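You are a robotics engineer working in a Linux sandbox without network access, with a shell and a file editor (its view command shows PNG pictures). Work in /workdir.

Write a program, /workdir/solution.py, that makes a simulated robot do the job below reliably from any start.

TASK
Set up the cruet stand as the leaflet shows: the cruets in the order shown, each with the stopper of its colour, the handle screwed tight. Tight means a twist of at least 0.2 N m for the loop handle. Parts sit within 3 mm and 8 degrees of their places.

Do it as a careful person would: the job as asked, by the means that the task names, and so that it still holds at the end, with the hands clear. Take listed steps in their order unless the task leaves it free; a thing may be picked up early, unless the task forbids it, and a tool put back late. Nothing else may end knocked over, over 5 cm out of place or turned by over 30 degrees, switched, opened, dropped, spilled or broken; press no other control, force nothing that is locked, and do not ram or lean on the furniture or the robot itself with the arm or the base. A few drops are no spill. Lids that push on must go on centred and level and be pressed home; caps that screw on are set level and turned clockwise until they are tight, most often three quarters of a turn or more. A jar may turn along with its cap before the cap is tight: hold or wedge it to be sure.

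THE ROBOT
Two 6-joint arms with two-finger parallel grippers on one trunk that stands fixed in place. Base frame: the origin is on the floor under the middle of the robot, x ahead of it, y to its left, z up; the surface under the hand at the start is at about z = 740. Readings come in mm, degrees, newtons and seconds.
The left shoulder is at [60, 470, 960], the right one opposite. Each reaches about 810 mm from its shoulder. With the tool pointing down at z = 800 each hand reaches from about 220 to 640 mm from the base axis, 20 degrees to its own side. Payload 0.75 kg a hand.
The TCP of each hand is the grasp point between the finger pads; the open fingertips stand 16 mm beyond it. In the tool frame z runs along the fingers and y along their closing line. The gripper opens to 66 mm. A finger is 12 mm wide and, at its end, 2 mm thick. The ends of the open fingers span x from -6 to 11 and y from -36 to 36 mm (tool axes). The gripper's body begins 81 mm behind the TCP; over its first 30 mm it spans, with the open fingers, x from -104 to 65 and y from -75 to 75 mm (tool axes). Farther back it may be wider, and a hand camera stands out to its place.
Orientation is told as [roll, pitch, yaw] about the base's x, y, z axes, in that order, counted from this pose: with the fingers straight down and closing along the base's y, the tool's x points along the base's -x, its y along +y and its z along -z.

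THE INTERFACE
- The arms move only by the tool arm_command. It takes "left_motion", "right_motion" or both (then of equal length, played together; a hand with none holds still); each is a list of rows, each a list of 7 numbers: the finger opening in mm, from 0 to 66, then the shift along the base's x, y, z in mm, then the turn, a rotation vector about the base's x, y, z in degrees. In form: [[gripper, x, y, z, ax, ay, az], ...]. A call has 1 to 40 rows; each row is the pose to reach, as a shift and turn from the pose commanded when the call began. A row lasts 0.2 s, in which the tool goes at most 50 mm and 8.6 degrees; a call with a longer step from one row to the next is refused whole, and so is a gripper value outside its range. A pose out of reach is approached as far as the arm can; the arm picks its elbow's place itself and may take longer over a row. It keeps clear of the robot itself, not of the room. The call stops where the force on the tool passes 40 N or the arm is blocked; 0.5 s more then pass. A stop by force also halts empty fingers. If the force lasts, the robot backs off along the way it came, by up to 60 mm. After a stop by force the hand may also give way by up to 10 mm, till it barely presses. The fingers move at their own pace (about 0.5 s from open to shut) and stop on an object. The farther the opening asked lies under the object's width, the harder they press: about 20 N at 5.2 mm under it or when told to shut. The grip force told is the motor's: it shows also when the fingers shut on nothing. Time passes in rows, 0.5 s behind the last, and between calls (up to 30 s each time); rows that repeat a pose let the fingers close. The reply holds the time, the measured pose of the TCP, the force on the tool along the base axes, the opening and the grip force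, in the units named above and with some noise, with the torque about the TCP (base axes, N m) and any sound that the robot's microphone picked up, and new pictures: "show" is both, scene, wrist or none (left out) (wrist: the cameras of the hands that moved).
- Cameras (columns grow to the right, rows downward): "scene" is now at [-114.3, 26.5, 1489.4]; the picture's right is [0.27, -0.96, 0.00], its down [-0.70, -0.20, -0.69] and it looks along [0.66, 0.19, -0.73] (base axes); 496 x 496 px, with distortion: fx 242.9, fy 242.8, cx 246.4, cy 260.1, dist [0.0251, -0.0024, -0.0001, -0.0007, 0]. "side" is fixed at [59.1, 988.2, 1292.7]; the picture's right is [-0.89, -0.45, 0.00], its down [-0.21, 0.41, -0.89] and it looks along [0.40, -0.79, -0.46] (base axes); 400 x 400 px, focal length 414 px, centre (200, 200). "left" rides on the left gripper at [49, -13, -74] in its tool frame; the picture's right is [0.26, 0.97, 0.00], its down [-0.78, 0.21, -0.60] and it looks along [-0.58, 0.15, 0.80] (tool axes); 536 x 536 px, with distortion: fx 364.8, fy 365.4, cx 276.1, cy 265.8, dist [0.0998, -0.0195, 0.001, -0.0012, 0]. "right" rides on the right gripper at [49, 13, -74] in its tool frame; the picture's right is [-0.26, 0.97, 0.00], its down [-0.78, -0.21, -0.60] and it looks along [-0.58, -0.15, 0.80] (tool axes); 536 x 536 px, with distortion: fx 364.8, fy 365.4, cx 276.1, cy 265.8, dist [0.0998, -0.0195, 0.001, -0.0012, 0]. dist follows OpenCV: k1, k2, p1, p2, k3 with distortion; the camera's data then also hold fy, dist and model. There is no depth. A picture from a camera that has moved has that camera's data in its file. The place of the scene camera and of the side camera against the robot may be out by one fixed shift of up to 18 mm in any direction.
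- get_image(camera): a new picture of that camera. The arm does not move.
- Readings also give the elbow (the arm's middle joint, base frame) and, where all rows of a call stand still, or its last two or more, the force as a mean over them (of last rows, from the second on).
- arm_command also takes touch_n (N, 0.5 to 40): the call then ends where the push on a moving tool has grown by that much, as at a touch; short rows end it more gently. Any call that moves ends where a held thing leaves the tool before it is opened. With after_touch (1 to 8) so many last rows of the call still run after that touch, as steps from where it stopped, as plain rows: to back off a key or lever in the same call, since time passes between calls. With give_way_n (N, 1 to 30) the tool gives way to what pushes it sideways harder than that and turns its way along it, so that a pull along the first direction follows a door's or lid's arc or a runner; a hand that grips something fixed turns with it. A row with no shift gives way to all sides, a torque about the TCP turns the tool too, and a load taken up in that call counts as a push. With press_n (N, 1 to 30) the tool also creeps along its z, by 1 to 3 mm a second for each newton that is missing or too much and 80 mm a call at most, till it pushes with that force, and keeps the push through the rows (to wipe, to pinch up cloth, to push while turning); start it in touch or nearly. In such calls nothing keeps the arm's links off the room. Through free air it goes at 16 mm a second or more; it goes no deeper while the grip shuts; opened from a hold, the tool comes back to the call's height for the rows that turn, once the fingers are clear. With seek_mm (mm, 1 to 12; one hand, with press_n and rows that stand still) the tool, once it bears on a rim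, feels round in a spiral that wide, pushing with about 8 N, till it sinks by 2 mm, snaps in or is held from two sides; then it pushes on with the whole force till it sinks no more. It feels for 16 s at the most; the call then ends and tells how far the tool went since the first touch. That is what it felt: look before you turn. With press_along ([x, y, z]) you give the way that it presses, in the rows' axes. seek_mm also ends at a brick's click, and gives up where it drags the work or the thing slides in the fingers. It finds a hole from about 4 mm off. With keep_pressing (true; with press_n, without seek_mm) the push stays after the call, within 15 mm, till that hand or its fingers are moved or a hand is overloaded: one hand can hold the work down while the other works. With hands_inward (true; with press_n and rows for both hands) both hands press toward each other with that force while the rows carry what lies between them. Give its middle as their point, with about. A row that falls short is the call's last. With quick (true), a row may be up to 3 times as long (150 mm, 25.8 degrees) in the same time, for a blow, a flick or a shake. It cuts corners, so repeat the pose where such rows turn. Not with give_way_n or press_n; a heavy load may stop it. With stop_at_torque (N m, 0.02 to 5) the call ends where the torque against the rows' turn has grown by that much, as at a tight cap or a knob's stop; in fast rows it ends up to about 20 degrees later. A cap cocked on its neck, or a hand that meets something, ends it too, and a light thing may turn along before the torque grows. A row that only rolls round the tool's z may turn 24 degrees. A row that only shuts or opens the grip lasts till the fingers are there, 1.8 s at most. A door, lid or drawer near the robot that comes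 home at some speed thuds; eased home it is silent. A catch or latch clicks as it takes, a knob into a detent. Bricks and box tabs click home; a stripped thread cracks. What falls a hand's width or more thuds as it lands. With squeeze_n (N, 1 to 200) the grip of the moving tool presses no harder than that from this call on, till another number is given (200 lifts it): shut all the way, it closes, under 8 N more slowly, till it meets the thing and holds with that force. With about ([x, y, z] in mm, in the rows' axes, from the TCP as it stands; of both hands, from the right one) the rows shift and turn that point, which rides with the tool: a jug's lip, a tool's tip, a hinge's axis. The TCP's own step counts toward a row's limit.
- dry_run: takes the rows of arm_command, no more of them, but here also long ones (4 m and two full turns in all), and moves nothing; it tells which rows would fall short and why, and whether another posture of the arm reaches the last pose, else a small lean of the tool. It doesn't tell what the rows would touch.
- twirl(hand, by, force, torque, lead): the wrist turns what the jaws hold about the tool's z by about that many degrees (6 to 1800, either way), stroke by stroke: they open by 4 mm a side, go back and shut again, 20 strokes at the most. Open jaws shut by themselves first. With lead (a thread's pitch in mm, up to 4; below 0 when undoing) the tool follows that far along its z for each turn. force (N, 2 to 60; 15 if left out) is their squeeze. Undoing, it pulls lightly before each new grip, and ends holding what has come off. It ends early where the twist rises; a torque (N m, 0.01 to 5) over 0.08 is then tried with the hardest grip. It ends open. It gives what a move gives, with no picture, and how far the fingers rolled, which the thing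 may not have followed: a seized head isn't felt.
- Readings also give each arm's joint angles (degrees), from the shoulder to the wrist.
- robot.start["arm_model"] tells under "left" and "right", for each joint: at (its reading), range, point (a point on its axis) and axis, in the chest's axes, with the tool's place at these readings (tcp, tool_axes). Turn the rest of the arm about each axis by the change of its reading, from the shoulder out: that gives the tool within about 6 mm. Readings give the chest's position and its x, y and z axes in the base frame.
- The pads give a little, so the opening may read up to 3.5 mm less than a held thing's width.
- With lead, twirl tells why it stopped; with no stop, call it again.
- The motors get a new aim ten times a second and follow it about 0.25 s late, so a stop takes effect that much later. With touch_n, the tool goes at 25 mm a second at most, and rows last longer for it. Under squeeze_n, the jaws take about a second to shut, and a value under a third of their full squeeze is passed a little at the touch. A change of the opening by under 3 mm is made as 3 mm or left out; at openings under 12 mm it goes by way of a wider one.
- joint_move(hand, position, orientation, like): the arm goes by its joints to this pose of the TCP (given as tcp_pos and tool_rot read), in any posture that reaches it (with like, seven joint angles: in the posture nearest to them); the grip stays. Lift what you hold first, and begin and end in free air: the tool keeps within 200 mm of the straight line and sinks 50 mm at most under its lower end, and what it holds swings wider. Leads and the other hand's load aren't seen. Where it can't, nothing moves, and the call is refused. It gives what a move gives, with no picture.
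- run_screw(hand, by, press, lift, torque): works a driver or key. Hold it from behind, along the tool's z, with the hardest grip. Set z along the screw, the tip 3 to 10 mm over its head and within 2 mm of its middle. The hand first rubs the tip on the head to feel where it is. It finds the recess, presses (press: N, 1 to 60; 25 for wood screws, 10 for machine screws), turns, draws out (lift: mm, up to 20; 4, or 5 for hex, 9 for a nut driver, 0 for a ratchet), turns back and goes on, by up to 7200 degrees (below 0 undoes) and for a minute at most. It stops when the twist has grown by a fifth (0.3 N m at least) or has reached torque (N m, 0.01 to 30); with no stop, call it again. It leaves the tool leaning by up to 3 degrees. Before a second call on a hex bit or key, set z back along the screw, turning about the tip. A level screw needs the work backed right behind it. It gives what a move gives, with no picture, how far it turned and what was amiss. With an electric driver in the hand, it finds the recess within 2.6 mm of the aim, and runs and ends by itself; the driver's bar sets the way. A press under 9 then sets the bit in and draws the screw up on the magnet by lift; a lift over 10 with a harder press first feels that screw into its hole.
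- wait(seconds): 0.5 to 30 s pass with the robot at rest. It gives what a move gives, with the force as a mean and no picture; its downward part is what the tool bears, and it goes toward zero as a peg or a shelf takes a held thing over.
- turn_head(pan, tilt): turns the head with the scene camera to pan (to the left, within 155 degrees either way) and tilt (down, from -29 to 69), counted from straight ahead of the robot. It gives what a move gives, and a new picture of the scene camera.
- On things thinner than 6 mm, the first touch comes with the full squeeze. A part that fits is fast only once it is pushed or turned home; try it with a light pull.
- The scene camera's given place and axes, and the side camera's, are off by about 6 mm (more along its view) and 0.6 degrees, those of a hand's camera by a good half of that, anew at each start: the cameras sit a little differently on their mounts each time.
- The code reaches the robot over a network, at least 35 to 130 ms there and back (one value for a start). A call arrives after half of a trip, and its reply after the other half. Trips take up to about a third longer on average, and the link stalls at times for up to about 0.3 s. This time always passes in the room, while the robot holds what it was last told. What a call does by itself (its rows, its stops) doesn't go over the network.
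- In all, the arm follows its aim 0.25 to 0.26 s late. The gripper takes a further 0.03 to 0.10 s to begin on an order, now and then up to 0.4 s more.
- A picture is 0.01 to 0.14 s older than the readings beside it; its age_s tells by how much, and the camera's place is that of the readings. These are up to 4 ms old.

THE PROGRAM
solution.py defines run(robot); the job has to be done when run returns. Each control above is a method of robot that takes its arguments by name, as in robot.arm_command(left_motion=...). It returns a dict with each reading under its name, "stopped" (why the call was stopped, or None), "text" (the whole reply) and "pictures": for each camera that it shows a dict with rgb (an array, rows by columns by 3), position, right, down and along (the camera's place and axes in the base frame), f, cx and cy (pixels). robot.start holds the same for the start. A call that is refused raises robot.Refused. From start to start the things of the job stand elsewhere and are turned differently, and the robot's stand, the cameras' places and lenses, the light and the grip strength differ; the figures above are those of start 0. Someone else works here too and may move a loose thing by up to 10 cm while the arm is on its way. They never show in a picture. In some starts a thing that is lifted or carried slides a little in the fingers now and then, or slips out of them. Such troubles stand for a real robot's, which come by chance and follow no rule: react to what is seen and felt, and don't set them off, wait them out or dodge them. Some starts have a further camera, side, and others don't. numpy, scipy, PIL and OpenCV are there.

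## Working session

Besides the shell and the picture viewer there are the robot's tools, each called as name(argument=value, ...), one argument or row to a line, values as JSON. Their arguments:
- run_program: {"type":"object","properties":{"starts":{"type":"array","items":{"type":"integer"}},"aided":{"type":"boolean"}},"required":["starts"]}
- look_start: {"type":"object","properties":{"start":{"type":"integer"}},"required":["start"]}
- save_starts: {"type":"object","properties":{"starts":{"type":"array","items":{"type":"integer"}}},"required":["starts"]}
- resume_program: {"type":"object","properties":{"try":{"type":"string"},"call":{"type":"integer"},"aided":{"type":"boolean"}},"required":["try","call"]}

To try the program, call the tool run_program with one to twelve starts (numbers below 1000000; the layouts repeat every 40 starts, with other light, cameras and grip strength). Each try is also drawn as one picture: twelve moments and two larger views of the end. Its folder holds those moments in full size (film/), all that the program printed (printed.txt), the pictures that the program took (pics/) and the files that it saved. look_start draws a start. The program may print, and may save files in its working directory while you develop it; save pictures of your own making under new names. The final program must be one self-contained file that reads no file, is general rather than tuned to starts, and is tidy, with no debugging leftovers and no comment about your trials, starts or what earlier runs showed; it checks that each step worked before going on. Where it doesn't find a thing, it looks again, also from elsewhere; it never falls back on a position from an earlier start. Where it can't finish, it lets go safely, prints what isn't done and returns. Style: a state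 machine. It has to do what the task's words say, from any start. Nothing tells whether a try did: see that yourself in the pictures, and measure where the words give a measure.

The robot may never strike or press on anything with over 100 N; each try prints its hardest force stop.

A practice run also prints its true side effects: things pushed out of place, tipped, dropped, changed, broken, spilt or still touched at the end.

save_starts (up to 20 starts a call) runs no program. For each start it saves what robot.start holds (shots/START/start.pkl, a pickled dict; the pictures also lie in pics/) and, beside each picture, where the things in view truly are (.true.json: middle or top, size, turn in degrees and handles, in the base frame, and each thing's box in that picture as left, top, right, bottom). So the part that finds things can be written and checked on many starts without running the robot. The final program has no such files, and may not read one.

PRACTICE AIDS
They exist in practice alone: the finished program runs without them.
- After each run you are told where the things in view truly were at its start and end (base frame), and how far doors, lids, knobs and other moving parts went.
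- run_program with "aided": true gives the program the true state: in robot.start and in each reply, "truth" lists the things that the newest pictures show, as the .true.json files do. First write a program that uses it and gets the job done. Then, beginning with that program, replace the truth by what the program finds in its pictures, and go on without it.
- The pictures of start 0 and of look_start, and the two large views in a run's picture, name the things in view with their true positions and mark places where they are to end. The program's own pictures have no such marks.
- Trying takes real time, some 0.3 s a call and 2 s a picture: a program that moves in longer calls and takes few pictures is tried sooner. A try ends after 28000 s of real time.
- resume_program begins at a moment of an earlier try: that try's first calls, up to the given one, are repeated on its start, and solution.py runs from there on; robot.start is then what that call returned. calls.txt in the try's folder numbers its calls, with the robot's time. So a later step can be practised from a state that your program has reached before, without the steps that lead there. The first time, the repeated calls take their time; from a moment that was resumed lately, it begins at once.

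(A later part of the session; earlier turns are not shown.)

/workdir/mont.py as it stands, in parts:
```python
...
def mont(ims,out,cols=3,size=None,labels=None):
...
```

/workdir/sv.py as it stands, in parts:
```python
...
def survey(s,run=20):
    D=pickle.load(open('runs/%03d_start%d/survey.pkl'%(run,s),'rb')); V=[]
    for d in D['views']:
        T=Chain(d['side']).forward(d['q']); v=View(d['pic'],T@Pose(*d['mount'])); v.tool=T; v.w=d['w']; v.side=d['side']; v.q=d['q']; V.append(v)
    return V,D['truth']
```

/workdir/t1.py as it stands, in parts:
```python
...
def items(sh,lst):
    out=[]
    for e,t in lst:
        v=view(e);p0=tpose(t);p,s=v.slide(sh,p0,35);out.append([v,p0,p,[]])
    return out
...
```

```bash
cd /workdir && cat src/d_view.py src/e_arm.py src/f_world.py
```

```text
# ---------------------------------------------------------------- pictures, and fitting shapes to them

def spread(shift, turn):
    """A covariance of a pose from its standard deviations in mm and degrees."""
    return np.diag(np.r_[np.ones(3) * shift, np.ones(3) * turn] ** 2)


def pose_change(old, new, shape):
    return np.r_[new(shape.middle) - old(shape.middle), rotvec(new.R @ old.R.T)]


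def changed_pose(pose, change, shape):
    return pose.turned(rot(change[3:]), pose(shape.middle)).shifted(change[:3])


class Sighting:
    """A shape fitted to a picture: its pose, what the edges alone say of it, and how well they bear it out."""

    def __init__(self, pose, information=np.zeros((6, 6)), pull=np.zeros(6), match=0.0, share=0.0):
        self.pose, self.information, self.pull, self.match, self.share = pose, information, pull, match, share


class View:
    """One picture with its camera. Blockers are the (shape, pose) pairs that may hide what is looked for."""

    def __init__(self, picture, pose=None):
        u, _, vt = np.linalg.svd(np.array([picture["right"], picture["down"], picture["along"]], float).T)
        self.pose = pose or Pose(picture["position"], u @ vt)
        self.focal = np.array([picture["f"], picture.get("fy", picture["f"])])
        self.centre = np.array([picture["cx"], picture["cy"]])
        self.dist = np.array(picture.get("dist", np.zeros(5)), float)
        self.rgb = picture["rgb"]
        self.size = self.rgb.shape[0]
        self.smooth = cv2.GaussianBlur(self.rgb.astype(np.float32), (0, 0), 0.7)
        soft = cv2.GaussianBlur(self.smooth, (0, 0), 0.8)
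        gx, gy = cv2.Sobel(soft, -1, 1, 0) / 8, cv2.Sobel(soft, -1, 0, 1) / 8
        xx, xy, yy = (gx * gx).mean(2), (gx * gy).mean(2), (gy * gy).mean(2)
        self.grain = 3 * np.sqrt(np.percentile(xx + yy, 25)) + 0.3
        self.edge_maps = np.zeros((8, self.size, self.size), np.float32)
        for k in range(8):
            c, s = np.cos(k * np.pi / 8), np.sin(k * np.pi / 8)
            across = np.maximum(c * c * xx + 2 * c * s * xy + s * s * yy, 0)
            contrast = np.sqrt(across) - np.sqrt(np.maximum(xx + yy - across, 0))
            self.edge_maps[k] = cv2.GaussianBlur(contrast / (np.sqrt(xx + yy) + self.grain), (0, 0), 1.0)

    def project(self, points):
        local = (np.asarray(points, float) - self.pose.p) @ self.pose.R
        depth = np.maximum(local[..., 2], 1e-3)
        x, y = np.clip(local[..., 0] / depth, -1.6, 1.6), np.clip(local[..., 1] / depth, -1.6, 1.6)
        k1, k2, p1, p2, _ = self.dist
        r2 = x * x + y * y
        gain = 1 + k1 * r2 + k2 * r2 * r2
        return np.stack([x * gain + 2 * p1 * x * y + p2 * (r2 + 2 * x * x),
                         y * gain + p1 * (r2 + 2 * y * y) + 2 * p2 * x * y], -1) * self.focal + self.centre

    def rays(self, pixels):
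        matrix = np.array([[self.focal[0], 0, self.centre[0]], [0, self.focal[1], self.centre[1]], [0, 0, 1]])
        xy = cv2.undistortPoints(np.array(pixels, float).reshape(-1, 1, 2), matrix, self.dist)[:, 0]
        return unit(np.c_[xy, np.ones(len(xy))] @ self.pose.R.T)

    def on_level(self, pixels, height):
        rays = self.rays(pixels)
        return self.pose.p + rays * (height - self.pose.p[2]) / np.minimum(rays[:, 2:], -1e-3)

    def inside(self, pixels, border=4):
        return ((pixels >= border) & (pixels <= self.size - 1 - border)).all(-1)

    def sample(self, image, pixels):
        return cv2.remap(image, pixels.astype(np.float32), None, cv2.INTER_LINEAR, borderMode=cv2.BORDER_REPLICATE)

    def clear(self, points, blockers):
        """Which points the camera sees."""
        seen = self.inside(self.project(points))
        for shape, pose in blockers:
            if seen.any():
                back = pose.inverse()
                seen[seen] = ~shape.hides(back(self.pose.p), back(points[seen]))
        return seen

    def contour(self, shape, pose, blockers):
        """The edge points that show, their pixels and normals in the picture, and their share of all edges."""
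        eye = pose.inverse()(self.pose.p)
        points, tangents, _, _, drawn = shape.edges(eye)
        drawn[drawn] = ~shape.hides(eye, points[drawn])
        points, tangents = pose(points[drawn]), tangents[drawn] @ pose.R.T
        seen = self.clear(points, blockers)
        pixels = self.project(points[seen])
        along = self.project(points[seen] + 0.1 * tangents[seen]) - pixels
        return points[seen], pixels, unit(along[:, ::-1] * [1, -1]), seen.sum() / max(len(seen), 1)

    def scores(self, pixels, normals):
        """How clearly an edge with that normal runs through each pixel, from -1 to 1."""
        bins = np.round(np.arctan2(normals[..., 1], normals[..., 0]) / np.pi * 8).astype(int) % 8
        cells = np.clip(np.round(pixels).astype(int), 0, self.size - 1)
        return self.edge_maps[bins, cells[..., 1], cells[..., 0]]

    def slide(self, shape, pose, reach, blockers):
        """The pose moved across the picture, by up to reach mm, to where the most edges agree."""
        points, pixels, normals, _ = self.contour(shape, pose, blockers)
        if len(points) < 10:
            return pose
        middle = points.mean(0)
        radius = int(np.clip(reach * self.focal[0] / norm(middle - self.pose.p), 2, 80))
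        maps = np.pad(self.edge_maps, ((0, 0), (radius, radius), (radius, radius)))
        bins = np.round(np.arctan2(normals[:, 1], normals[:, 0]) / np.pi * 8).astype(int) % 8
        steps = np.arange(-radius, radius + 1)
        total = -0.04 * len(points) * (steps[:, None] ** 2 + steps ** 2) / radius ** 2
        for (x, y), k in zip(np.round(pixels).astype(int), bins):
            total += maps[k, y:y + len(steps), x:x + len(steps)]
        y, x = np.unravel_index(total.argmax(), total.shape)
        pixel = self.project(middle)
        return pose.turned(swing(*self.rays([pixel, pixel + [steps[x], steps[y]]])), self.pose.p)

    def crossings(self, pixels, normals, length):
        """Where edges cross each normal within length pixels, and a weight for each."""
        steps = np.arange(-length - 1.5, length + 1.6, 0.5)
        line = pixels[:, None] + steps[None, :, None] * normals[:, None]
        beside = (normals[:, ::-1] * [1, -1])[:, None]
        profile = np.mean([self.sample(self.smooth, line + a * beside) for a in (-1.2, 0, 1.2)], axis=0)
        slope = np.sqrt(((profile[:, 2:] - profile[:, :-2]) ** 2).mean(2))
        slope = ndimage.convolve1d(slope, [0.25, 0.5, 0.25], axis=1)
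        a, b, c = slope[:, :-2], slope[:, 1:-1], slope[:, 2:]
        places = steps[2:-2] + 0.25 * np.clip((a - c) / np.minimum(a - 2 * b + c, -1e-6), -1, 1)
        strength = b * b / (b * b + self.grain ** 2) * np.sqrt(b / (b.max(1, keepdims=True) + 1e-6))
        return places, strength * ((b > a) & (b >= c))

    def fit(self, shape, expected, covariance, blockers, pose=None, lengths=(7, 4, 2.5)):
        """Refines a pose on the picture's edges, held to the expected pose as firmly as the covariance says."""
        pose, prior = pose or expected, np.linalg.inv(covariance)
        for length in lengths:
            points, pixels, normals, _ = self.contour(shape, pose, blockers)
            if len(points) < 10:
                return Sighting(expected)
            places, strength = self.crossings(pixels, normals, length)
            rates = np.stack([((self.project(points + 0.1 * e) - pixels) * normals).sum(1) * 10 for e in np.eye(3)], 1)
            rates = np.c_[rates, np.radians(np.cross(points - pose(shape.middle), rates))]
            worth = min(1.0, 180 / norm(points.mean(0) - self.pose.p)) / 3
            so_far, change = pose_change(expected, pose, shape), np.zeros(6)
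            for width in np.geomspace(length / 2, max(length / 6, 0.6), 8):
                votes = strength * np.exp(-0.5 * ((places - (rates @ change)[:, None]) / width) ** 2)
                weighted = rates.T * worth * votes.sum(1) / (votes.sum(1) + 0.15)
                information, pull = weighted @ rates, weighted @ ((votes * places).sum(1) / (votes.sum(1) + 1e-9))
                change = np.linalg.solve(information + prior, pull - prior @ so_far)
            pose = changed_pose(pose, change, shape)
        points, pixels, normals, share = self.contour(shape, pose, blockers)
        match = float(self.scores(pixels, normals).sum() / (len(points) + 5))
        return Sighting(pose, information, pull - information @ change, match, share)


def find_mount(picture, tool, opening):
    """The hand camera's pose in the tool's frame, from where the open fingers show, and how well they match."""
    view, fingers = View(picture), make_fingers(opening)
    view.pose = tool.inverse() @ view.pose
    points, _, normals, _ = view.contour(fingers, Pose(), [])
    near_tip = points[:, 2] > -15
    steps = np.arange(-13, 13.1, 1.3)
    shifts = np.array(list(itertools.product(steps, repeat=3)))
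    scores = view.scores(view.project(points[near_tip] + shifts[:, None]), normals[near_tip][None]).mean(1)
    best = Pose(shifts[np.argmax(scores - 0.0003 * (shifts ** 2).sum(1))])
    sighting = view.fit(fingers, Pose(), spread(3.5, 0.3), [], best, lengths=(10, 6, 4, 3))
    return sighting.pose.inverse() @ view.pose, sighting.match


# ---------------------------------------------------------------- moving an arm

class Setback(Exception):
    """A step did not work out; the job looks again and goes on."""


class Arm:
    """One arm. Its joints read wrong by an offset, and by a small part that holds only near one posture."""

    def __init__(self, robot, side):
        self.robot, self.side, self.chain = robot, side, Chain(side)
        self.offset, self.local, self.travel = np.zeros(6), np.zeros(6), 0.0
        self.reading = None
        self.read(robot.start)
        self.relax()
        self.opening, self.held = 66.0, None
        self.mount, self.mount_match = find_mount(robot.start["pictures"][side], self.pose, self.width)

    def read(self, reply):
        turn = Rotation.from_euler("xyz", reply[self.side + "_tool_rot"], degrees=True).as_matrix()
        coarse = np.array(reply[self.side + "_joint angles"])[[0, 1, 3, 4, 5, 6]]
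        fine = self.chain.inverse(Pose(reply[self.side + "_tcp_pos"], turn @ TOOL_DOWN), coarse)
        reading = coarse if fine is None or abs(fine - coarse).max() > 0.5 else fine
        if self.reading is not None:
            self.travel += abs(reading - self.reading).max()
        self.reply, self.reading, self.width = reply, reading, reply[self.side + "_gripper_width"]
        self.force, self.moment = np.array(reply[self.side + "_force"]), np.array(reply[self.side + "_moment"])

    @property
    def memory(self):
        return np.exp(-self.travel / 30)

    @property
    def angles(self):
        return self.reading + self.offset + self.local * self.memory

    @property
    def pose(self):
        return self.chain.forward(self.angles)

    def lead(self, angles, way):
        """By how much the commands lead the joints against friction and weight; way is 1 forward, -1 backward."""
        points, _, pose = self.chain.links(angles)
        masses = np.array([points[2], points[3], points[3] + 110 * pose.axis]) - points[0]
        weight = masses @ direction(self.chain.sign * angles[0]) @ [0.5, 0.4, 1.0]
        backward = np.array([-0.15, -0.3 - 0.0026 * weight, -0.62, -0.2, -0.34, -0.08])
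        forward = np.array([0.15, -0.1, 0.03, 0.17, 0.24, 0.16])
        return (forward + backward + way * (forward - backward)) / 2

    def follow(self, path, **options):
        """Plays true joint angles, a row each. Tells why it was stopped, if it was."""
        error, previous, surplus = self.angles - self.reading, self.angles, self.surplus
        poses = [self.chain.forward(self.command)]
        for angles in path:
            step, previous = angles - previous, angles
            self.way, surplus = np.clip(self.way + step / 0.03, -1, 1), surplus * np.exp(-abs(step) / 8)
            self.command = angles - error + self.lead(angles, self.way) + surplus
            last, pose = poses[-1], self.chain.forward(self.command)
            parts = int(max(norm(pose.p - last.p) / 48, norm(rotvec(pose.R @ last.R.T)) / 8.3)) + 1
            poses += [last.toward(pose, part / parts) for part in range(1, parts + 1)]
        for first in range(0, len(poses) - 1, 40):
            rows = [[float(v) for v in (self.opening, *(pose.p - poses[first].p), *rotvec(pose.R @ poses[first].R.T))]
                    for pose in poses[first + 1:first + 41]]
            self.read(self.robot.arm_command(**{self.side + "_motion": rows}, **options))
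            if self.reply["stopped"]:
                break
        self.surplus = np.clip(self.command - self.reading - self.lead(self.angles, self.way), -1.2, 1.2)
        stopped = self.reply["stopped"]
        if stopped or "press_n" in options:
            self.relax()
        return stopped

    def solve(self, pose, near=None):
        angles = self.chain.inverse(pose, self.angles if near is None else near)
        if angles is None:
            raise Setback("a pose is out of reach")
        return angles

    def line(self, target, step):
        """Joint angles along the straight way to a pose, slowing toward its end."""
        start, path = self.pose, [self.angles]
        count = int(max(norm(target.p - start.p) / step, norm(rotvec(target.R @ start.R.T)) / 6)) + 2
        for share in 1 - (1 - np.arange(1, count + 1) / count) ** 1.5:
            path.append(self.solve(start.toward(target, share), path[-1]))
        return path[1:]

    def run(self, path):
        stopped = self.follow(path)
        if stopped:
            raise Setback("the %s arm was stopped: %s" % (self.side, stopped))
        if norm(self.chain.forward(path[-1]).p - self.pose.p) > 30:
            self.relax()
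            raise Setback("the %s arm did not get there" % self.side)

    def go(self, target, step=25):
        self.run(self.line(target, step))

    def swing_to(self, goal):
        """To these joint angles, all joints in step."""
        start = self.angles
        count = int(max(norm(self.chain.forward(goal).p - self.pose.p) / 32, abs(goal - start).max() / 5.5)) + 2
        self.run([start + (goal - start) * (1 - np.cos(np.pi * k / count)) / 2 for k in range(1, count + 1)])

    def carrying(self, point, shift, level=False):
        """Joint angles that shift a point of the tool by the large joints alone, since the wrist sticks and slips.

        A level shift leaves the height free and spares the shoulder, which has the most play."""
        angles, goal = self.angles, self.pose(point) + shift
        joints, ways = ([0, 2], [0, 1]) if level else ([0, 1, 2], [0, 1, 2])
        for _ in range(3):
            points, axes, pose = self.chain.links(angles)
            rates = np.radians(np.cross(axes, pose(point) - points))[np.ix_(joints, ways)]
            angles[joints] += np.linalg.solve(rates @ rates.T + 0.01 * np.eye(len(joints)), rates @ (goal - pose(point))[ways])
        return angles

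    def settle(self, target, point=(0, 0, 0), within=0.6, height_within=2.5, tries=5):
        """Works a point of the tool to where it is when the tool has the target pose."""
        for _ in range(2):
            if norm(rotvec(target.R @ self.pose.R.T)) > 1.5:
                self.run([self.solve(target)] * 2)
        for _ in range(tries):
            miss = target(point) - self.pose(point)
            if norm(miss[:2]) < within and abs(miss[2]) < height_within:
                break
            self.run([self.carrying(point, miss, level=abs(miss[2]) < height_within)] * 2)

    def relax(self):
        """Sets the command to where the arm is, so that it neither pushes nor springs."""
        position, turn, like = (self.reply[self.side + key] for key in ("_tcp_pos", "_tool_rot", "_joint angles"))
        self.command, self.way, self.surplus = self.reading, np.zeros(6), np.zeros(6)
        with contextlib.suppress(self.robot.Refused):
            self.read(self.robot.joint_move(hand=self.side, position=position, orientation=turn, like=like))

    def set_opening(self, opening, **options):
        self.opening = opening
        self.follow([self.angles] * 3, **options)

    def take_picture(self):
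        self.follow([self.angles], show="wrist")
        return View(self.reply["pictures"][self.side], self.pose @ self.mount)


# ---------------------------------------------------------------- what is known of the things and the arms' errors

JOINT_OFFSETS = np.array([0.8, 0.8, 0.9, 2.5, 1.3, 1.5])
LOCAL_ERRORS = np.array([0.12, 0.2, 0.2, 0.25, 0.25, 0.3])


class Thing:
    """A part of the set. It has a pose while it is known to rest somewhere, and a grip while a hand holds it."""

    def __init__(self, kind, colour=None):
        self.kind, self.colour, self.shape = kind, colour, SHAPES[kind]
        self.name = "%s %s" % (colour, kind) if colour else kind
        self.pose = self.grip = None
        self.seated = False


class World:
    """A Kalman filter over the poses of the things and the joint errors of both arms."""

    def __init__(self, arms, things):
        self.arms, self.things = arms, things
        self.block = {arm: np.arange(12) + 12 * k for k, arm in enumerate(arms)}
        self.block.update({thing: np.arange(6) + 12 * len(arms) + 6 * k for k, thing in enumerate(things)})
        self.covariance = np.diag(np.r_[np.tile(np.r_[JOINT_OFFSETS, LOCAL_ERRORS], len(arms)), np.ones(6 * len(things))] ** 2)

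    def put(self, thing, pose, covariance):
        block = self.block[thing]
        self.covariance[block], self.covariance[:, block] = 0, 0
        self.covariance[np.ix_(block, block)] = covariance
        thing.pose = pose

    def loosen(self, things, shift, turn):
        """These things may have slid together over the table."""
        rates = np.zeros((len(self.covariance), 3))
        for thing in things:
            arm = thing.pose(thing.shape.middle) - things[0].pose.p
            rates[self.block[thing]] = [[shift, 0, -np.radians(turn) * arm[1]], [0, shift, np.radians(turn) * arm[0]],
                                        [0, 0, 0], [0, 0, 0], [0, 0, 0], [0, 0, turn]]
        self.covariance += rates @ rates.T

    def fade(self, arm):
        """What was learnt of the arm's local error fades as it moves on."""
        block, kept = self.block[arm][6:], arm.memory
        self.covariance[block] *= kept
        self.covariance[:, block] *= kept
        self.covariance[block, block] += (1 - kept ** 2) * LOCAL_ERRORS ** 2
        arm.local, arm.travel = arm.local * kept, 0.0

    def rates(self, arm, thing):
        """How each error moves the thing as the arm's camera sees it."""
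        points, axes, _ = arm.chain.links(arm.angles)
        joints = np.r_[np.radians(np.cross(axes, thing.pose(thing.shape.middle) - points)).T, axes.T]
        rates = np.zeros((6, len(self.covariance)))
        rates[:, self.block[arm]], rates[:, self.block[thing]] = np.tile(-joints, 2), np.eye(6)
        return rates

    def doubt(self, arm, thing):
        rates = self.rates(arm, thing)
        return rates @ self.covariance @ rates.T + spread(0.5, 0.5)

    def learn(self, arm, thing, sighting):
        """Takes a sighting in, unless it is at odds with what is known."""
        sight = sighting.pose(thing.shape.middle) - (arm.pose @ arm.mount).p
        noise = np.linalg.inv(sighting.information + np.linalg.inv(spread(30, 30)))
        miss = pose_change(thing.pose, sighting.pose, thing.shape) + noise @ sighting.pull
        noise += spread(0.15 + 0.001 * norm(sight), 0.5)
        noise[:3, :3] += np.outer(sight, sight) * 0.008 ** 2
        rates = self.rates(arm, thing)
        weight = np.linalg.inv(rates @ self.covariance @ rates.T + noise)
        self.surprise = miss @ weight @ miss
        if self.surprise > 30:
            return False
        gain = self.covariance @ rates.T @ weight
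        change = gain @ miss
        self.covariance -= gain @ rates @ self.covariance
        self.covariance = (self.covariance + self.covariance.T) / 2
        for each in self.arms:
            each.offset, each.local = each.offset + change[self.block[each][:6]], each.local + change[self.block[each][6:]]
        for each in self.things:
            if each.pose:
                each.pose = changed_pose(each.pose, change[self.block[each]], each.shape)
        return True

    def blockers(self, arm, apart=None):
        placed = [(thing.shape, thing.pose) for thing in self.things if thing.pose and thing is not apart]
        held = [(arm.held.shape, arm.pose @ arm.held.grip)] if arm.held and arm.held is not apart else []
        return [(make_fingers(arm.width, 0.6), arm.pose)] + held + placed

    def sight(self, arm, view, thing):
        """Fits a thing near where it is thought to be."""
        doubt, blockers = self.doubt(arm, thing), self.blockers(arm, thing)
        pose = view.slide(thing.shape, thing.pose, 3 * np.sqrt(np.linalg.eigvalsh(doubt[:3, :3])[-1]), blockers)
        return view.fit(thing.shape, thing.pose, doubt, blockers, pose)
```

```bash
cd /workdir && cat exp_base.py exp3.py
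```

```text
import pickle
COLOURS=['blue','yellow','green','pink']
TN={'stand':'cruet stand','frame':'ring frame','handle':'loop handle'}
class Tap:
    def __init__(s,robot): s.robot=robot; s.start=robot.start; s.Refused=robot.Refused; s.log=[]; s.tag=''; s.truth={t['name']:t for t in robot.start.get('truth',[])}
    def __getattr__(s,n):
        def f(**k):
            r=getattr(s.robot,n)(**k); s.log.append(dict(call=n,k=k,r=r,tag=s.tag))
            s.truth.update({t['name']:t for t in r.get('truth',[])})
            return r
        return f
def tpose(t):
    if t['name']=='loop handle' and t['tilt']>80:
        x=direction(t['yaw']); z=np.cross(x,UP)*np.sin(np.radians(t['tilt']))+UP*np.cos(np.radians(t['tilt']))
        R=np.c_[x,np.cross(z,x),z]; return Pose(np.array(t['centre'])-R[:,2]*50.5,R)
    return Pose([*t['centre'][:2],t['foot_top_z'][0]],rot([0,0,t['yaw']]))
np.set_printoptions(suppress=True,precision=1,linewidth=200)
class Exp:
    def __init__(s,robot):
        s.tap=Tap(robot); s.L,s.R=Arm(s.tap,'left'),Arm(s.tap,'right')
        s.things=[Thing('stand'),Thing('frame'),Thing('handle')]+[Thing(k,c) for k in('cruet','stopper') for c in COLOURS]
        s.by={t.name:t for t in s.things}; s.W=World([s.L,s.R],s.things); s.views=[]
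        for t in s.things: s.retruth(t)
    def tr(s,t): return s.tap.truth.get(TN.get(t.name,t.name))
    def trs(s,t): x=s.tr(t); return '%s c%s yaw %s tilt %s z%s'%(t.name,x['centre'],x['yaw'],x['tilt'],x['foot_top_z'])
    def retruth(s,t):
        x=s.tr(t)
        if x and (x['tilt']<3 or t.kind=='handle'): s.W.put(t,tpose(x),spread([.5,.5,.3],[.2,.2,1]))
    def look(s,arm,tag=''):
        s.tap.tag=tag; v=arm.take_picture(); s.W.fade(arm); out=[]
        for t in s.things:
            x=s.tr(t)
            if t.pose and x and norm(tpose(x).p-t.pose.p)>8: print('moved:',tag,s.trs(t)); t.pose=None; s.retruth(t)
        if arm.held:
            t=arm.held; e=arm.pose@t.grip; g=v.fit(t.shape,e,spread(2,4),s.W.blockers(arm,t),v.slide(t.shape,e,3,s.W.blockers(arm,t)))
            out.append('held %.2f/%.2f d%s'%(g.match,g.share,pose_change(e,g.pose,t.shape))); t.grip=arm.pose.inverse()@g.pose
        for t in sorted([t for t in s.things if t.pose],key=lambda t:norm(t.pose.p-arm.pose.p)-100*(t.kind=='stand')):
            if v.contour(t.shape,t.pose,s.W.blockers(arm,t))[3]<.25: continue
            g=s.W.sight(arm,v,t); ok=g.match>.2 and s.W.learn(arm,t,g); v.pose=arm.pose@arm.mount
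            if not ok: out.append('%s? %.2f %.0f'%(t.name,g.match,getattr(s.W,'surprise',0)))
        s.views.append(dict(tag=tag,n=len(s.tap.log)-1,side=arm.side,cam=v.pose,tool=arm.pose,w=arm.width,poses={t.name:(t.pose or (arm.pose@t.grip if arm.held is t else None)) for t in s.things}))
        if out: print(' ',tag,'; '.join(out))
        return v
    def save(s):
        V=[{**d,'cam':(d['cam'].p,d['cam'].R),'tool':(d['tool'].p,d['tool'].R),'poses':{k:(p.p,p.R) for k,p in d['poses'].items() if p}} for d in s.views]
        pickle.dump(dict(log=s.tap.log,views=V),open('log.pkl','wb'))
    def over(s,arm,T,z=None):
        z=max(T.p[2],arm.pose.p[2]) if z is None else z
        if arm.pose.p[2]<z-3: arm.go(Pose([*arm.pose.p[:2],z],arm.pose.R))
        arm.swing_to(arm.chain.inverse(Pose([*T.p[:2],z],T.R)))
        if z>T.p[2]+1: arm.go(T)
    def grasp_pose(s,t,yaw,tilt,height,depth):
        R=tool_axes(yaw,tilt); return Pose(t.pose([0,0,height])-R@[1.5,0,depth],R)
    def pick(s,arm,t,fn,opening,z=None,lift=True):
        arm.opening=opening
        while True:
            p=t.pose.p
            s.over(arm,fn().raised(90),z); s.look(arm,'hover90')
            if norm(t.pose.p-p)>8: continue
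            arm.go(fn().raised(35)); s.look(arm,'hover35')
            if norm(t.pose.p-p)>8: continue
            arm.settle(fn().raised(33),height_within=8); arm.follow(arm.line(fn(),5),touch_n=15); arm.settle(fn(),within=1); s.look(arm,'at')
            if norm(t.pose.p-p)>8: continue
            arm.settle(fn(),within=1); break
        print('pick',t.name,'miss',arm.pose.inverse()(fn().p),rotvec(arm.pose.R@fn().R.T))
        arm.set_opening(0); t.grip=arm.pose.inverse()@t.pose; t.grip.p[1]-=t.grip(t.shape.middle)[1]; t.pose=None; arm.held=t
        print(' width',arm.width,arm.reply[arm.side+'_finger_force'])
        if not lift: return
        arm.go(arm.pose.raised(40)); s.look(arm,'lifted'); print(' ',s.trs(t),'est',(arm.pose@t.grip).p,angle_between((arm.pose@t.grip).axis,UP))
    def state(s,arm,tag):
        t=arm.held; P=arm.pose@t.grip if t else arm.pose
        print(tag,P.p,'tilt %.1f'%angle_between(P.axis,UP if t else -UP),'F',arm.force,'M',np.array2string(arm.moment,precision=2),'w',arm.width,arm.reply['stopped'])
def run(robot):
    E=Exp(robot); L=E.L; fr,st,hd=E.by['frame'],E.by['stand'],E.by['handle']
    rad=lambda p:heading(p-L.chain.shoulder)
    near=lambda t,a:a+wrap(heading(t.pose.R[:,0])-a,90)
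    def release(t,opening,lift=60):
        t.pose=L.pose@t.grip; E.W.put(t,t.pose,spread(2,2)); L.held=None; L.set_opening(opening); L.go(L.pose.raised(lift),12); E.look(L,'released'); print('  ',E.trs(t),'est',t.pose.p)
    def put(t,goal,opening,z=900):
        T=lambda h:goal.raised(h)@t.grip.inverse()
        E.over(L,T(40),z); E.look(L,'above'); L.settle(T(15),t.grip.p,height_within=8); L.follow(L.line(T(-6),3),touch_n=8); E.state(L,'down'); E.look(L,'down'); E.state(L,'seen'); release(t,opening)
    def insert(t,target,entry,opening,press=8,hold=[]):
        T=lambda h:target().raised(h)@t.grip.inverse()
        def rel(tag):
            P=target().inverse()@L.pose@t.grip; print('  ',tag,P.p,'yaw %.1f tilt %.1f'%(heading(P.R[:,0]),angle_between(P.axis,UP)),'F',L.force,L.reply['clock']); return P.p[2]
        E.over(L,T(entry+35),930); E.look(L,'over'); L.go(T(entry+12)); E.look(L,'near'); L.settle(T(entry+10),t.grip.p,height_within=4); rel('ready')
        L.go(T(entry+4),4); L.settle(T(entry+3),t.grip.p); rel('entry')
        s=L.follow(L.line(T(-6),2.5),touch_n=10); z=rel('touch %s'%(s or '')[:20])
        L.follow([L.angles]*8,press_n=press,press_along=[0,0,-1]); z=rel('press')
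        if z>3.5:
            L.follow([L.angles]*4,press_n=8,seek_mm=3,press_along=[0,0,-1]); z=rel('seek')
        E.W.loosen([x for x in E.things if x.seated and x.pose],1,1); E.look(L,'in'); rel('seen'); print('  ',E.trs(t),E.trs(st)); t.seated=True
        if opening: release(t,opening)
    try:
        E.R.swing_to(E.R.chain.inverse(Pose([380,-420,1040],tool_axes(0)))); E.look(L,'start')
        E.pick(L,st,lambda:E.grasp_pose(st,rad(st.pose.p),0,30,8),44,lift=False)
        L.go(L.pose.shifted([30,55,0]),6); E.state(L,'slid'); L.relax(); E.look(L,'slid'); E.state(L,'seen'); release(st,44); st.seated=True
        E.pick(L,fr,lambda:E.grasp_pose(fr,near(fr,rad(fr.pose.p)),0,13,7),38,900)
        k=round(wrap(heading((tool_axes(near(st,rad(st.pose.p)))@fr.grip.R)[:,0])-heading(st.pose.R[:,0]))/90)
        insert(fr,lambda:st.pose@Pose([0,0,FRAME_SEAT],rot_axis(2,90*k)),POST_TOP-FRAME_SEAT+15,38)
        def upright(t,p):
            R=tool_axes(rad(p),getattr(t,'tilt',0))@t.grip.R; return Pose(p,swing(R[:,2],UP)@R)
        for c,ring in(('pink',3),('yellow',1)):
            t=E.by[c+' cruet']; t.tilt=8; E.pick(L,t,lambda:E.grasp_pose(t,rad(t.pose.p),8,79,10),40,950)
            insert(t,lambda:upright(t,fr.pose(RINGS[ring])*[1,1,0]+[0,0,st.pose.p[2]+DISC_TOP]),35,40)
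        t=E.by['pink stopper']; t.tilt=15; E.pick(L,t,lambda:E.grasp_pose(t,rad(t.pose.p),15,26,10),40,950)
        insert(t,lambda:upright(t,E.by['pink cruet'].pose([0,0,CRUET_HEIGHT-PEG_LENGTH])),PEG_LENGTH,36,15)
        for tilt in(50,60,70,-50,-60,-70):
            R=tool_axes(-90 if tilt>0 else 90,tilt); p=[440,430,850]
            E.over(L,Pose(p,R),900); s=L.follow(L.line(Pose([*p[:2],738],R),4),touch_n=12); print('probe',tilt,L.pose.p,np.degrees(np.arcsin(L.pose.R[2,0])),L.force,L.moment*100,s); L.go(L.pose.raised(60))
        E.pick(L,hd,lambda:E.grasp_pose(hd,heading(-hd.pose.axis),0,42,10),36,950)
        P=L.pose@hd.grip; R=rot_axis(2,180-heading(P.axis))@P.R; put(hd,Pose([440,440,753.8],R),36,900)
        E.pick(L,hd,lambda:E.grasp_pose(hd,heading(-hd.pose.axis),45,42,10),36,900)
        L.go(L.pose.raised(50)); P=L.pose@hd.grip; goal=Pose([420,440,740],swing(P.axis,UP)@P.R); put(hd,goal,36,900); print(E.trs(hd))
        yaw=lambda:rad(hd.pose.p)+wrap(heading(hd.pose.R[:,1])-rad(hd.pose.p),180)
        E.pick(L,hd,lambda:E.grasp_pose(hd,yaw(),0,LOOP_CENTRE,10),62,950)
        R=tool_axes(rad(st.pose.p)+90)@hd.grip.R; R=swing(R[:,2],UP)@R
        insert(hd,lambda:Pose(st.pose([0,0,63.5]),R),13.5,None,6)
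        for stroke in range(4):
            P=L.pose; ax=st.pose.p
            for part in range(3):
                P=L.pose; path=[L.angles]
                for a in range(6,61,6): path.append(L.solve(P.turned(rot_axis(2,-a),(P@hd.grip).p),path[-1]))
                s=L.follow(path[1:],press_n=5,stop_at_torque=0.3,show='wrist'); print('turn',heading(L.pose.R[:,0]),(L.pose@hd.grip).p,L.force,L.moment*100,s,L.reply['clock'],E.trs(hd),E.tr(st)['yaw'],E.tr(st)['centre'])
                if s: break
            if s: break
            L.set_opening(62); P=L.pose; path=[L.angles]
            for a in range(12,181,12): path.append(L.solve(P.turned(rot_axis(2,a),(P@hd.grip).p),path[-1]))
            L.run(path[1:]); L.set_opening(0); print('regrip',L.width)
        L.set_opening(62); L.go(L.pose.raised(60)); L.held=None; E.look(L,'end')
    finally: E.save()
```

```bash
cd /workdir && cat exp5.py exp6.py sv.py vw.py tru.py lib.py mock.py t12.py
```

```text
def run(robot):
    E=Exp(robot); L=E.L; fr,st,hd=E.by['frame'],E.by['stand'],E.by['handle']
    rad=lambda p:heading(p-L.chain.shoulder)
    near=lambda t,a:a+wrap(heading(t.pose.R[:,0])-a,90)
    def release(t,opening,lift=60):
        t.pose=L.pose@t.grip; E.W.put(t,t.pose,spread(2,2)); L.held=None; L.set_opening(opening); L.go(L.pose.raised(lift),12); E.look(L,'released'); print('  ',E.trs(t),'est',t.pose.p)
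    def put(t,goal,opening,z=900):
        T=lambda h:goal.raised(h)@t.grip.inverse()
        E.over(L,T(40),z); E.look(L,'above'); L.settle(T(15),t.grip.p,height_within=8); L.follow(L.line(T(-6),3),touch_n=8); E.state(L,'down'); E.look(L,'down'); E.state(L,'seen'); release(t,opening)
    def insert(t,target,entry,opening,press=8,hold=[]):
        T=lambda h:target().raised(h)@t.grip.inverse()
        def rel(tag):
            P=target().inverse()@L.pose@t.grip; print('  ',tag,P.p,'yaw %.1f tilt %.1f'%(heading(P.R[:,0]),angle_between(P.axis,UP)),'F',L.force,L.reply['clock']); return P.p[2]
        E.over(L,T(entry+35),930); E.look(L,'over'); L.go(T(entry+12)); E.look(L,'near'); L.settle(T(entry+10),t.grip.p,height_within=4); rel('ready')
        L.go(T(entry+4),4); L.settle(T(entry+3),t.grip.p); rel('entry')
        s=L.follow(L.line(T(-6),2.5),touch_n=10); z=rel('touch %s'%(s or '')[:20])
        L.follow([L.angles]*8,press_n=press,press_along=[0,0,-1]); z=rel('press')
        if z>3.5:
            L.follow([L.angles]*4,press_n=8,seek_mm=3,press_along=[0,0,-1]); z=rel('seek')
        E.W.loosen([x for x in E.things if x.seated and x.pose],1,1); E.look(L,'in'); rel('seen'); print('  ',E.trs(t),E.trs(st)); t.seated=True
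        if opening: release(t,opening)
    try:
        E.R.swing_to(E.R.chain.inverse(Pose([380,-420,1040],tool_axes(0)))); E.look(L,'start')
        st.seated=True
        E.pick(L,fr,lambda:E.grasp_pose(fr,near(fr,rad(fr.pose.p)),0,13,7),38,900)
        k=round(wrap(heading((tool_axes(near(st,rad(st.pose.p)))@fr.grip.R)[:,0])-heading(st.pose.R[:,0]))/90)
        insert(fr,lambda:st.pose@Pose([0,0,FRAME_SEAT],rot_axis(2,90*k)),POST_TOP-FRAME_SEAT+15,38)
        E.pick(L,hd,lambda:E.grasp_pose(hd,heading(-hd.pose.axis),0,22,10),24,950)
        P=L.pose@hd.grip; R=rot_axis(2,115-heading(P.axis))@P.R; put(hd,Pose([470,400,753.8],R),36,900)
        E.pick(L,hd,lambda:E.grasp_pose(hd,heading(-hd.pose.axis),45,42,10),36,900)
        L.go(L.pose.raised(50)); P=L.pose@hd.grip; goal=Pose([400,450,740],rot_axis(2,50)@swing(P.axis,UP)@P.R); put(hd,goal,62,900); print(E.trs(hd))
        yaw=lambda:rad(hd.pose.p)+wrap(heading(hd.pose.R[:,1])-rad(hd.pose.p),180)
        E.pick(L,hd,lambda:E.grasp_pose(hd,yaw(),0,LOOP_CENTRE,10),62,950)
        R=tool_axes(rad(st.pose.p)+90)@hd.grip.R; R=swing(R[:,2],UP)@R
        insert(hd,lambda:Pose(st.pose([0,0,63.5]),R),13.5,None,6)
        home=L.pose; point=np.array([0,0,8.])
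        def roll(a,step): return [L.angles+[0,0,0,0,0,L.chain.sign*a*k/int(abs(a)/step)] for k in range(1,int(abs(a)/step)+1)]
        for stroke in range(12):
            q=L.angles; s=L.follow(roll(180,5),stop_at_torque=0.3,show='wrist'); r=[e for e in E.tap.log if e['call']=='arm_command'][-1]['r']
            print('turn',(L.angles-q)[5].round(),L.pose.p,r['left_force'],r['left_moment'],L.width,(s or '')[:60],L.reply['clock'],E.trs(hd),E.tr(st)['yaw'],E.tr(st)['centre'])
            if s:
                for k in range(3):
                    q=L.angles; s=L.follow(roll(24,1.5),stop_at_torque=0.3+.15*k,show='wrist'); r=[e for e in E.tap.log if e['call']=='arm_command'][-1]['r']
                    print(' more',(L.angles-q)[5].round(1),L.pose.p,r['left_force'],r['left_moment'],L.width,(s or '')[:60],E.trs(hd),E.tr(st)['yaw'],E.tr(st)['centre'])
                print(E.tr(hd)); break
            L.set_opening(62); L.run(roll(-180,8)); L.settle(Pose(home.p,L.pose.R),within=1.2); L.set_opening(0)
        L.set_opening(62); L.go(L.pose.raised(60)); L.held=None; E.look(L,'end')
    finally: E.save()
def run(robot):
    tap=Tap(robot); A={s:Arm(tap,s) for s in('left','right')}; out=[]
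    park=lambda a:a.swing_to(a.chain.inverse(Pose([360,-440*a.chain.sign,1020],tool_axes(0))))
    for s,a in A.items(): out.append(dict(side=s,pic=robot.start['pictures'][s],q=a.reading,mount=(a.mount.p,a.mount.R),w=a.width))
    park(A['right'])
    for s,a in A.items():
        for x,y,t in((330,130,-10),(400,110,20),(420,340,20),(350,440,-10)):
            a.swing_to(a.chain.inverse(Pose([x,-y*a.chain.sign,1000],tool_axes(0,t)))); a.take_picture()
            out.append(dict(side=s,pic=a.reply['pictures'][s],q=a.reading,mount=(a.mount.p,a.mount.R),w=a.width))
    pickle.dump(dict(views=out,truth=tap.truth),open('survey.pkl','wb'))
    robot.turn_head(pan=150,tilt=-20)
    for a in A.values(): a.swing_to(a.chain.inverse(Pose([400,-640*a.chain.sign,1080],tool_axes(-40*a.chain.sign,0))))
from lib import *
SS=[1,3,4,5,6,7,11,15,20,26,32,36]
def survey(s,run=20):
    D=pickle.load(open('runs/%03d_start%d/survey.pkl'%(run,s),'rb')); V=[]
    for d in D['views']:
        T=Chain(d['side']).forward(d['q']); v=View(d['pic'],T@Pose(*d['mount'])); v.tool=T; v.w=d['w']; v.side=d['side']; v.q=d['q']; V.append(v)
    return V,D['truth']
from lib import *
import sys
def LOG(n): return pickle.load(open(rundir(n)+'/log.pkl','rb'))
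def mkview(G,d):
    return View(G['log'][d['n']]['r']['pictures'][d['side']],Pose(*d['cam']))
def overlay(G,d,size=536,marks=True):
    v=mkview(G,d); im=gam(v.rgb[...,::-1].copy(),.8); sc=size/536; im=cv2.resize(im,None,fx=sc,fy=sc,interpolation=cv2.INTER_CUBIC if sc>1 else cv2.INTER_AREA)
    items=[(SHAPES[k.split()[-1]],Pose(*p)) for k,p in d['poses'].items()]; F=(make_fingers(d['w'],.6),Pose(*d['tool']))
    if marks:
        for s,p in items: draw(v,im,s,p,[F]+[o for o in items if o[1] is not p],scale=sc)
    return im
if __name__=='__main__':
    G=LOG(int(sys.argv[1])); ids=eval(sys.argv[2]) if len(sys.argv)>2 else range(len(G['views'])); size=int(sys.argv[3]) if len(sys.argv)>3 else 500
    ids=list(ids)
    mont([overlay(G,G['views'][i],size,len(sys.argv)<=4) for i in ids],'v/a.jpg',max(1,1600//size),None,['%d %s'%(i,G['views'][i]['tag']) for i in ids])
import json,glob,pickle,numpy as np
def things(s):
    d={}
    for f in sorted(glob.glob(f'/workdir/shots/{s}/pics/*.true.json')):
        for t in json.load(open(f))['things']: d[t['name']]=t
    return d
def start(s): return pickle.load(open(f'/workdir/shots/{s}/start.pkl','rb'))
import glob as _g
for _f in sorted(_g.glob('/workdir/src/[a-z]_*.py')): exec(compile(open(_f).read(),_f,'exec'))
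from lg import *
from tru import *
def tool_of(r,side): return Pose(r[side+'_tcp_pos'],Rotation.from_euler('xyz',r[side+'_tool_rot'],degrees=True).as_matrix()@TOOL_DOWN)
def draw(v,im,shape,pose,blockers=(),col=(0,255,0),scale=1,org=(0,0)):
    for p in v.contour(shape,pose,blockers)[1]: cv2.circle(im,tuple(np.round(((p-org+.5)*scale-.5)*4).astype(int)),3,col,-1,cv2.LINE_AA,2)
import sys,runpy,os,pickle,numpy as np
sys.path.insert(0,'/workdir/src');sys.path.insert(0,'/workdir')
from a_geom import *
from tru import *
class Refused(Exception): pass
class Mock:
    Refused=Refused
    def __init__(s,n):
        s.start=start(n); s.T=list(things(n).values()); s.start['truth']=s.T; s.st={}; s.n=0; s.pics=0
        for h in('left','right'):
            s.st[h]=[Pose(s.start[h+'_tcp_pos'],TOOL_DOWN),np.array(s.start[h+'_joint angles'])[[0,1,3,4,5,6]],66.]
    def rep(s):
        r=dict(s.start); s.n+=1
        for h,(P,q,g) in s.st.items():
            r[h+'_tcp_pos']=list(P.p); r[h+'_tool_rot']=list(Rotation.from_matrix(P.R@TOOL_DOWN).as_euler('xyz',degrees=True)); r[h+'_joint angles']=list(np.insert(q,2,0)); r[h+'_gripper_width']=g
        return r
    def arm_command(s,left_motion=None,right_motion=None,**k):
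        for h,m in(('left',left_motion),('right',right_motion)):
            if m:
                assert len(m)<=40,len(m); P0=s.st[h][0]
                for row in m:
                    P=Pose(P0.p+row[1:4],rot(row[4:])@P0.R); q=Chain(h).inverse(P,s.st[h][1])
                    if q is None or (q<JOINT_LOW).any() or (q>JOINT_HIGH).any(): print('call',s.n,h,'out of reach',P.p.round(),q if q is None else q.round()); continue
                    s.st[h]=[P,q,row[0]]
        return s.rep()
    def get_image(s,camera): s.pics+=1; return s.rep()
    def __getattr__(s,n): return lambda **k:s.rep()
if __name__=='__main__':
    g=runpy.run_path('/workdir/solution.py'); os.makedirs('/tmp/mock',exist_ok=True); os.chdir('/tmp/mock'); m=Mock(int(sys.argv[1])); g['run'](m); print('ok',m.n,'calls',m.pics,'pics')
from sv import *
from plot import scatter
X=[];Y=[];C=[];Lm=[]
names=['blue','pink','green','table','block','yellow','tier','floor']
rng=np.random.default_rng(0)
for s in SS:
    V,T=survey(s); bx,by=T['drilled stopper block']['centre'][:2]
    for v in V[2:]:
        F=[(make_fingers(66,3),v.tool)]
        lg_=np.log(cv2.GaussianBlur(v.smooth,(0,0),1)+6)
        def samp(P):
            P=P[v.clear(P,F)]; p=np.round(v.project(P)).astype(int); return lg_[p[:,1],p[:,0]]
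        g=np.mgrid[330:600:8,-350:400:8].reshape(2,-1).T; t=samp(np.c_[g,0*g[:,0]+740.])
        if len(t)<100: continue
        ch=lambda a:np.c_[a[:,0]-a[:,1],a[:,2]-a[:,1],a.mean(1)]
        t0=np.median(ch(t),0)
        def add(a,k,n):
            a=ch(a)-t0; a=a[rng.permutation(len(a))[:n]]; X.extend(a[:,0]);Y.extend(a[:,1]);Lm.extend(a[:,2]);C.extend([k]*len(a))
        add(t,3,25)
        for k,c in enumerate(names):
            if c+' cruet' in T:
                add(samp(np.array(T[c+' cruet']['centre'])+rng.normal(0,1,(8,3))*[3,3,12]),k,8)
        add(samp(np.array([bx,by,764])+rng.uniform(-1,1,(8,3))*[8,80,0]),4,4)
        add(samp(np.array(T['large tree tier']['centre'])+rng.uniform(-1,1,(8,3))*[40,40,0]),6,8)
X,Y,C,Lm=map(np.array,(X,Y,C,Lm))
for k,n in enumerate(names[:7]): print(n,np.percentile(X[C==k],[10,50,90]),np.percentile(Y[C==k],[10,50,90]),np.percentile(Lm[C==k],[10,50,90]))
cv2.imwrite('v/a.png',np.hstack([scatter(X,Y,C,700,650,'r-g vs b-g'),scatter(X,Lm,C,700,650,'r-g vs lum')]))
```

View /workdir/start0/pics/000_scene.png

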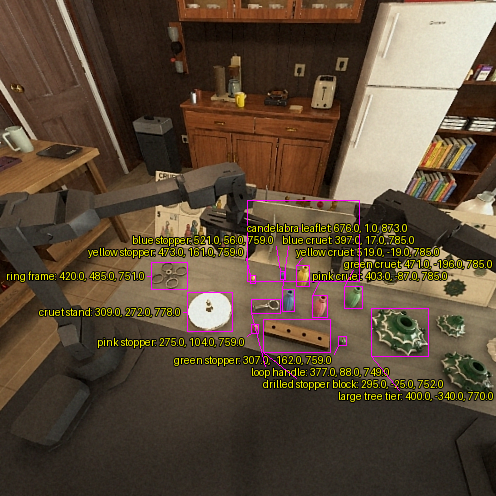

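```bash
cd /workdir && cat lg.py mont.py plot.py && python3 -c "
from sv import *
from mont import *
V,T=survey(1)
mont([v.rgb[...,::-1].copy() for v in V[2:]],'v/a.jpg',4,None,[str(i) for i in range(2,10)])
for k,t in T.items(): print(k,t)
"
```

```text
import pickle,sys,glob,numpy as np,cv2
sys.path.insert(0,'/workdir/src')
from mont import mont
np.set_printoptions(suppress=True,linewidth=190,precision=2)
def rundir(n): return glob.glob('/workdir/runs/%03d_*'%n)[0]
def load(n): return pickle.load(open(rundir(n)+'/log.pkl','rb'))
def shots(n): return [e for e in load(n) if e['tag'].endswith('.img')]
def img(e): return e['r']['pictures'][e['side']]['rgb'][...,::-1].copy()
def gam(im,g=0.6): return (255*(im/255.)**g).astype(np.uint8)
import sys,cv2,numpy as np
def mont(ims,out,cols=3,size=None,labels=None):
    ims=[cv2.imread(i) if isinstance(i,str) else i for i in ims]
    if size: ims=[cv2.resize(i,(size,int(size*i.shape[0]/i.shape[1])),interpolation=cv2.INTER_CUBIC if size>i.shape[1] else cv2.INTER_AREA) for i in ims]
    H=max(i.shape[0] for i in ims);W=max(i.shape[1] for i in ims)
    rows=(len(ims)+cols-1)//cols
    M=np.zeros((rows*H,cols*W,3),np.uint8)
    for k,i in enumerate(ims):
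        M[k//cols*H:k//cols*H+i.shape[0],k%cols*W:k%cols*W+i.shape[1]]=i
        if labels: cv2.putText(M,str(labels[k]),(k%cols*W+3,k//cols*H+14),0,0.45,(0,255,255),1,cv2.LINE_AA)
    cv2.imwrite(out,M,[cv2.IMWRITE_JPEG_QUALITY,92] if out.endswith('jpg') else [])
if __name__=='__main__':
    fs=sys.argv[4:]
    mont(fs,sys.argv[1],int(sys.argv[2]),int(sys.argv[3]),[f.split('/')[-1][:-4] for f in fs])
import numpy as np,cv2
def scatter(x,y,c=None,w=400,h=300,title='',line=False):
    im=np.full((h,w,3),255,np.uint8);x=np.array(x,float);y=np.array(y,float)
    x0,x1,y0,y1=x.min(),x.max()+1e-9,y.min(),y.max()+1e-9
    X=40+(x-x0)/(x1-x0)*(w-50);Y=h-20-(y-y0)/(y1-y0)*(h-40)
    cols=[(200,0,0),(0,0,220),(0,150,0),(0,0,0),(200,0,200),(0,180,220),(180,180,0)]
    for i in range(len(x)):
        cv2.circle(im,(int(X[i]),int(Y[i])),2,cols[int(c[i])%7 if c is not None else 0],-1)
        if line and i: cv2.line(im,(int(X[i-1]),int(Y[i-1])),(int(X[i]),int(Y[i])),(170,170,170))
    for t,p in((f'{x0:.2f}',(35,h-5)),(f'{x1:.2f}',(w-50,h-5)),(f'{y0:.2f}',(0,h-20)),(f'{y1:.2f}',(0,25)),(title,(80,12))):cv2.putText(im,t,p,0,.4,(0,0,0),1,cv2.LINE_AA)
    return im
cruet stand {'name': 'cruet stand', 'centre': [568.0, 199.0, 778.0], 'size': [150.0, 150.0, 77.0], 'yaw': 105.0, 'tilt': 0, 'foot_top_z': [740.0, 817.0]}
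ring frame {'name': 'ring frame', 'centre': [553.0, 413.0, 751.0], 'size': [115.0, 113.0, 22.0], 'yaw': -153.0, 'tilt': 0, 'foot_top_z': [740.0, 762.0]}
pink cruet {'name': 'pink cruet', 'centre': [415.0, -117.0, 785.0], 'size': [38.0, 38.0, 90.0], 'yaw': -141.0, 'tilt': 0, 'foot_top_z': [740.0, 830.0]}
pink stopper {'name': 'pink stopper', 'centre': [429.0, 179.0, 759.0], 'size': [21.0, 21.0, 38.0], 'yaw': 169.0, 'tilt': 0, 'foot_top_z': [740.0, 778.0]}
green cruet {'name': 'green cruet', 'centre': [658.0, -130.0, 785.0], 'size': [38.0, 38.0, 90.0], 'yaw': 110.0, 'tilt': 0, 'foot_top_z': [740.0, 830.0]}
green stopper {'name': 'green stopper', 'centre': [405.0, 93.0, 759.0], 'size': [21.0, 21.0, 38.0], 'yaw': -111.0, 'tilt': 0, 'foot_top_z': [740.0, 778.0]}
yellow cruet {'name': 'yellow cruet', 'centre': [398.0, -206.0, 785.0], 'size': [38.0, 38.0, 90.0], 'yaw': 20.0, 'tilt': 0, 'foot_top_z': [740.0, 830.0]}
yellow stopper {'name': 'yellow stopper', 'centre': [608.0, -201.0, 759.0], 'size': [21.0, 21.0, 38.0], 'yaw': -135.0, 'tilt': 0, 'foot_top_z': [740.0, 778.0]}
blue cruet {'name': 'blue cruet', 'centre': [571.0, 53.0, 785.0], 'size': [38.0, 38.0, 90.0], 'yaw': 170.0, 'tilt': 0, 'foot_top_z': [740.0, 830.0]}
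blue stopper {'name': 'blue stopper', 'centre': [554.0, -150.0, 750.0], 'size': [21.0, 21.0, 38.0], 'yaw': -91.0, 'tilt': 90, 'foot_top_z': [737.0, 763.0]}
loop handle {'name': 'loop handle', 'centre': [385.0, 323.0, 749.0], 'size': [47.0, 28.0, 101.0], 'yaw': 15.0, 'tilt': 96, 'foot_top_z': [730.0, 768.0]}
drilled stopper block {'name': 'drilled stopper block', 'centre': [502.0, -73.0, 752.0], 'size': [200.0, 45.0, 24.0], 'yaw': -89.0, 'tilt': 0, 'foot_top_z': [740.0, 764.0]}
medium tree tier {'name': 'medium tree tier', 'centre': [460.0, -550.0, 769.0], 'size': [121.0, 118.0, 58.0], 'yaw': -79.0, 'tilt': 0, 'foot_top_z': [740.0, 798.0]}
large tree tier {'name': 'large tree tier', 'centre': [550.0, -390.0, 770.0], 'size': [161.0, 158.0, 61.0], 'yaw': -79.0, 'tilt': 0, 'foot_top_z': [740.0, 801.0]}
pointed tree top {'name': 'pointed tree top', 'centre': [610.0, -550.0, 771.0], 'size': [78.0, 78.0, 62.0], 'yaw': -79.0, 'tilt': 0, 'foot_top_z': [740.0, 802.0]}
cruet leaflet {'name': 'cruet leaflet', 'centre': [824.0, 379.0, 873.0], 'size': [420.0, 193.0, 265.0], 'yaw': -90.0, 'tilt': 0, 'foot_top_z': [740.0, 1005.0]}
```

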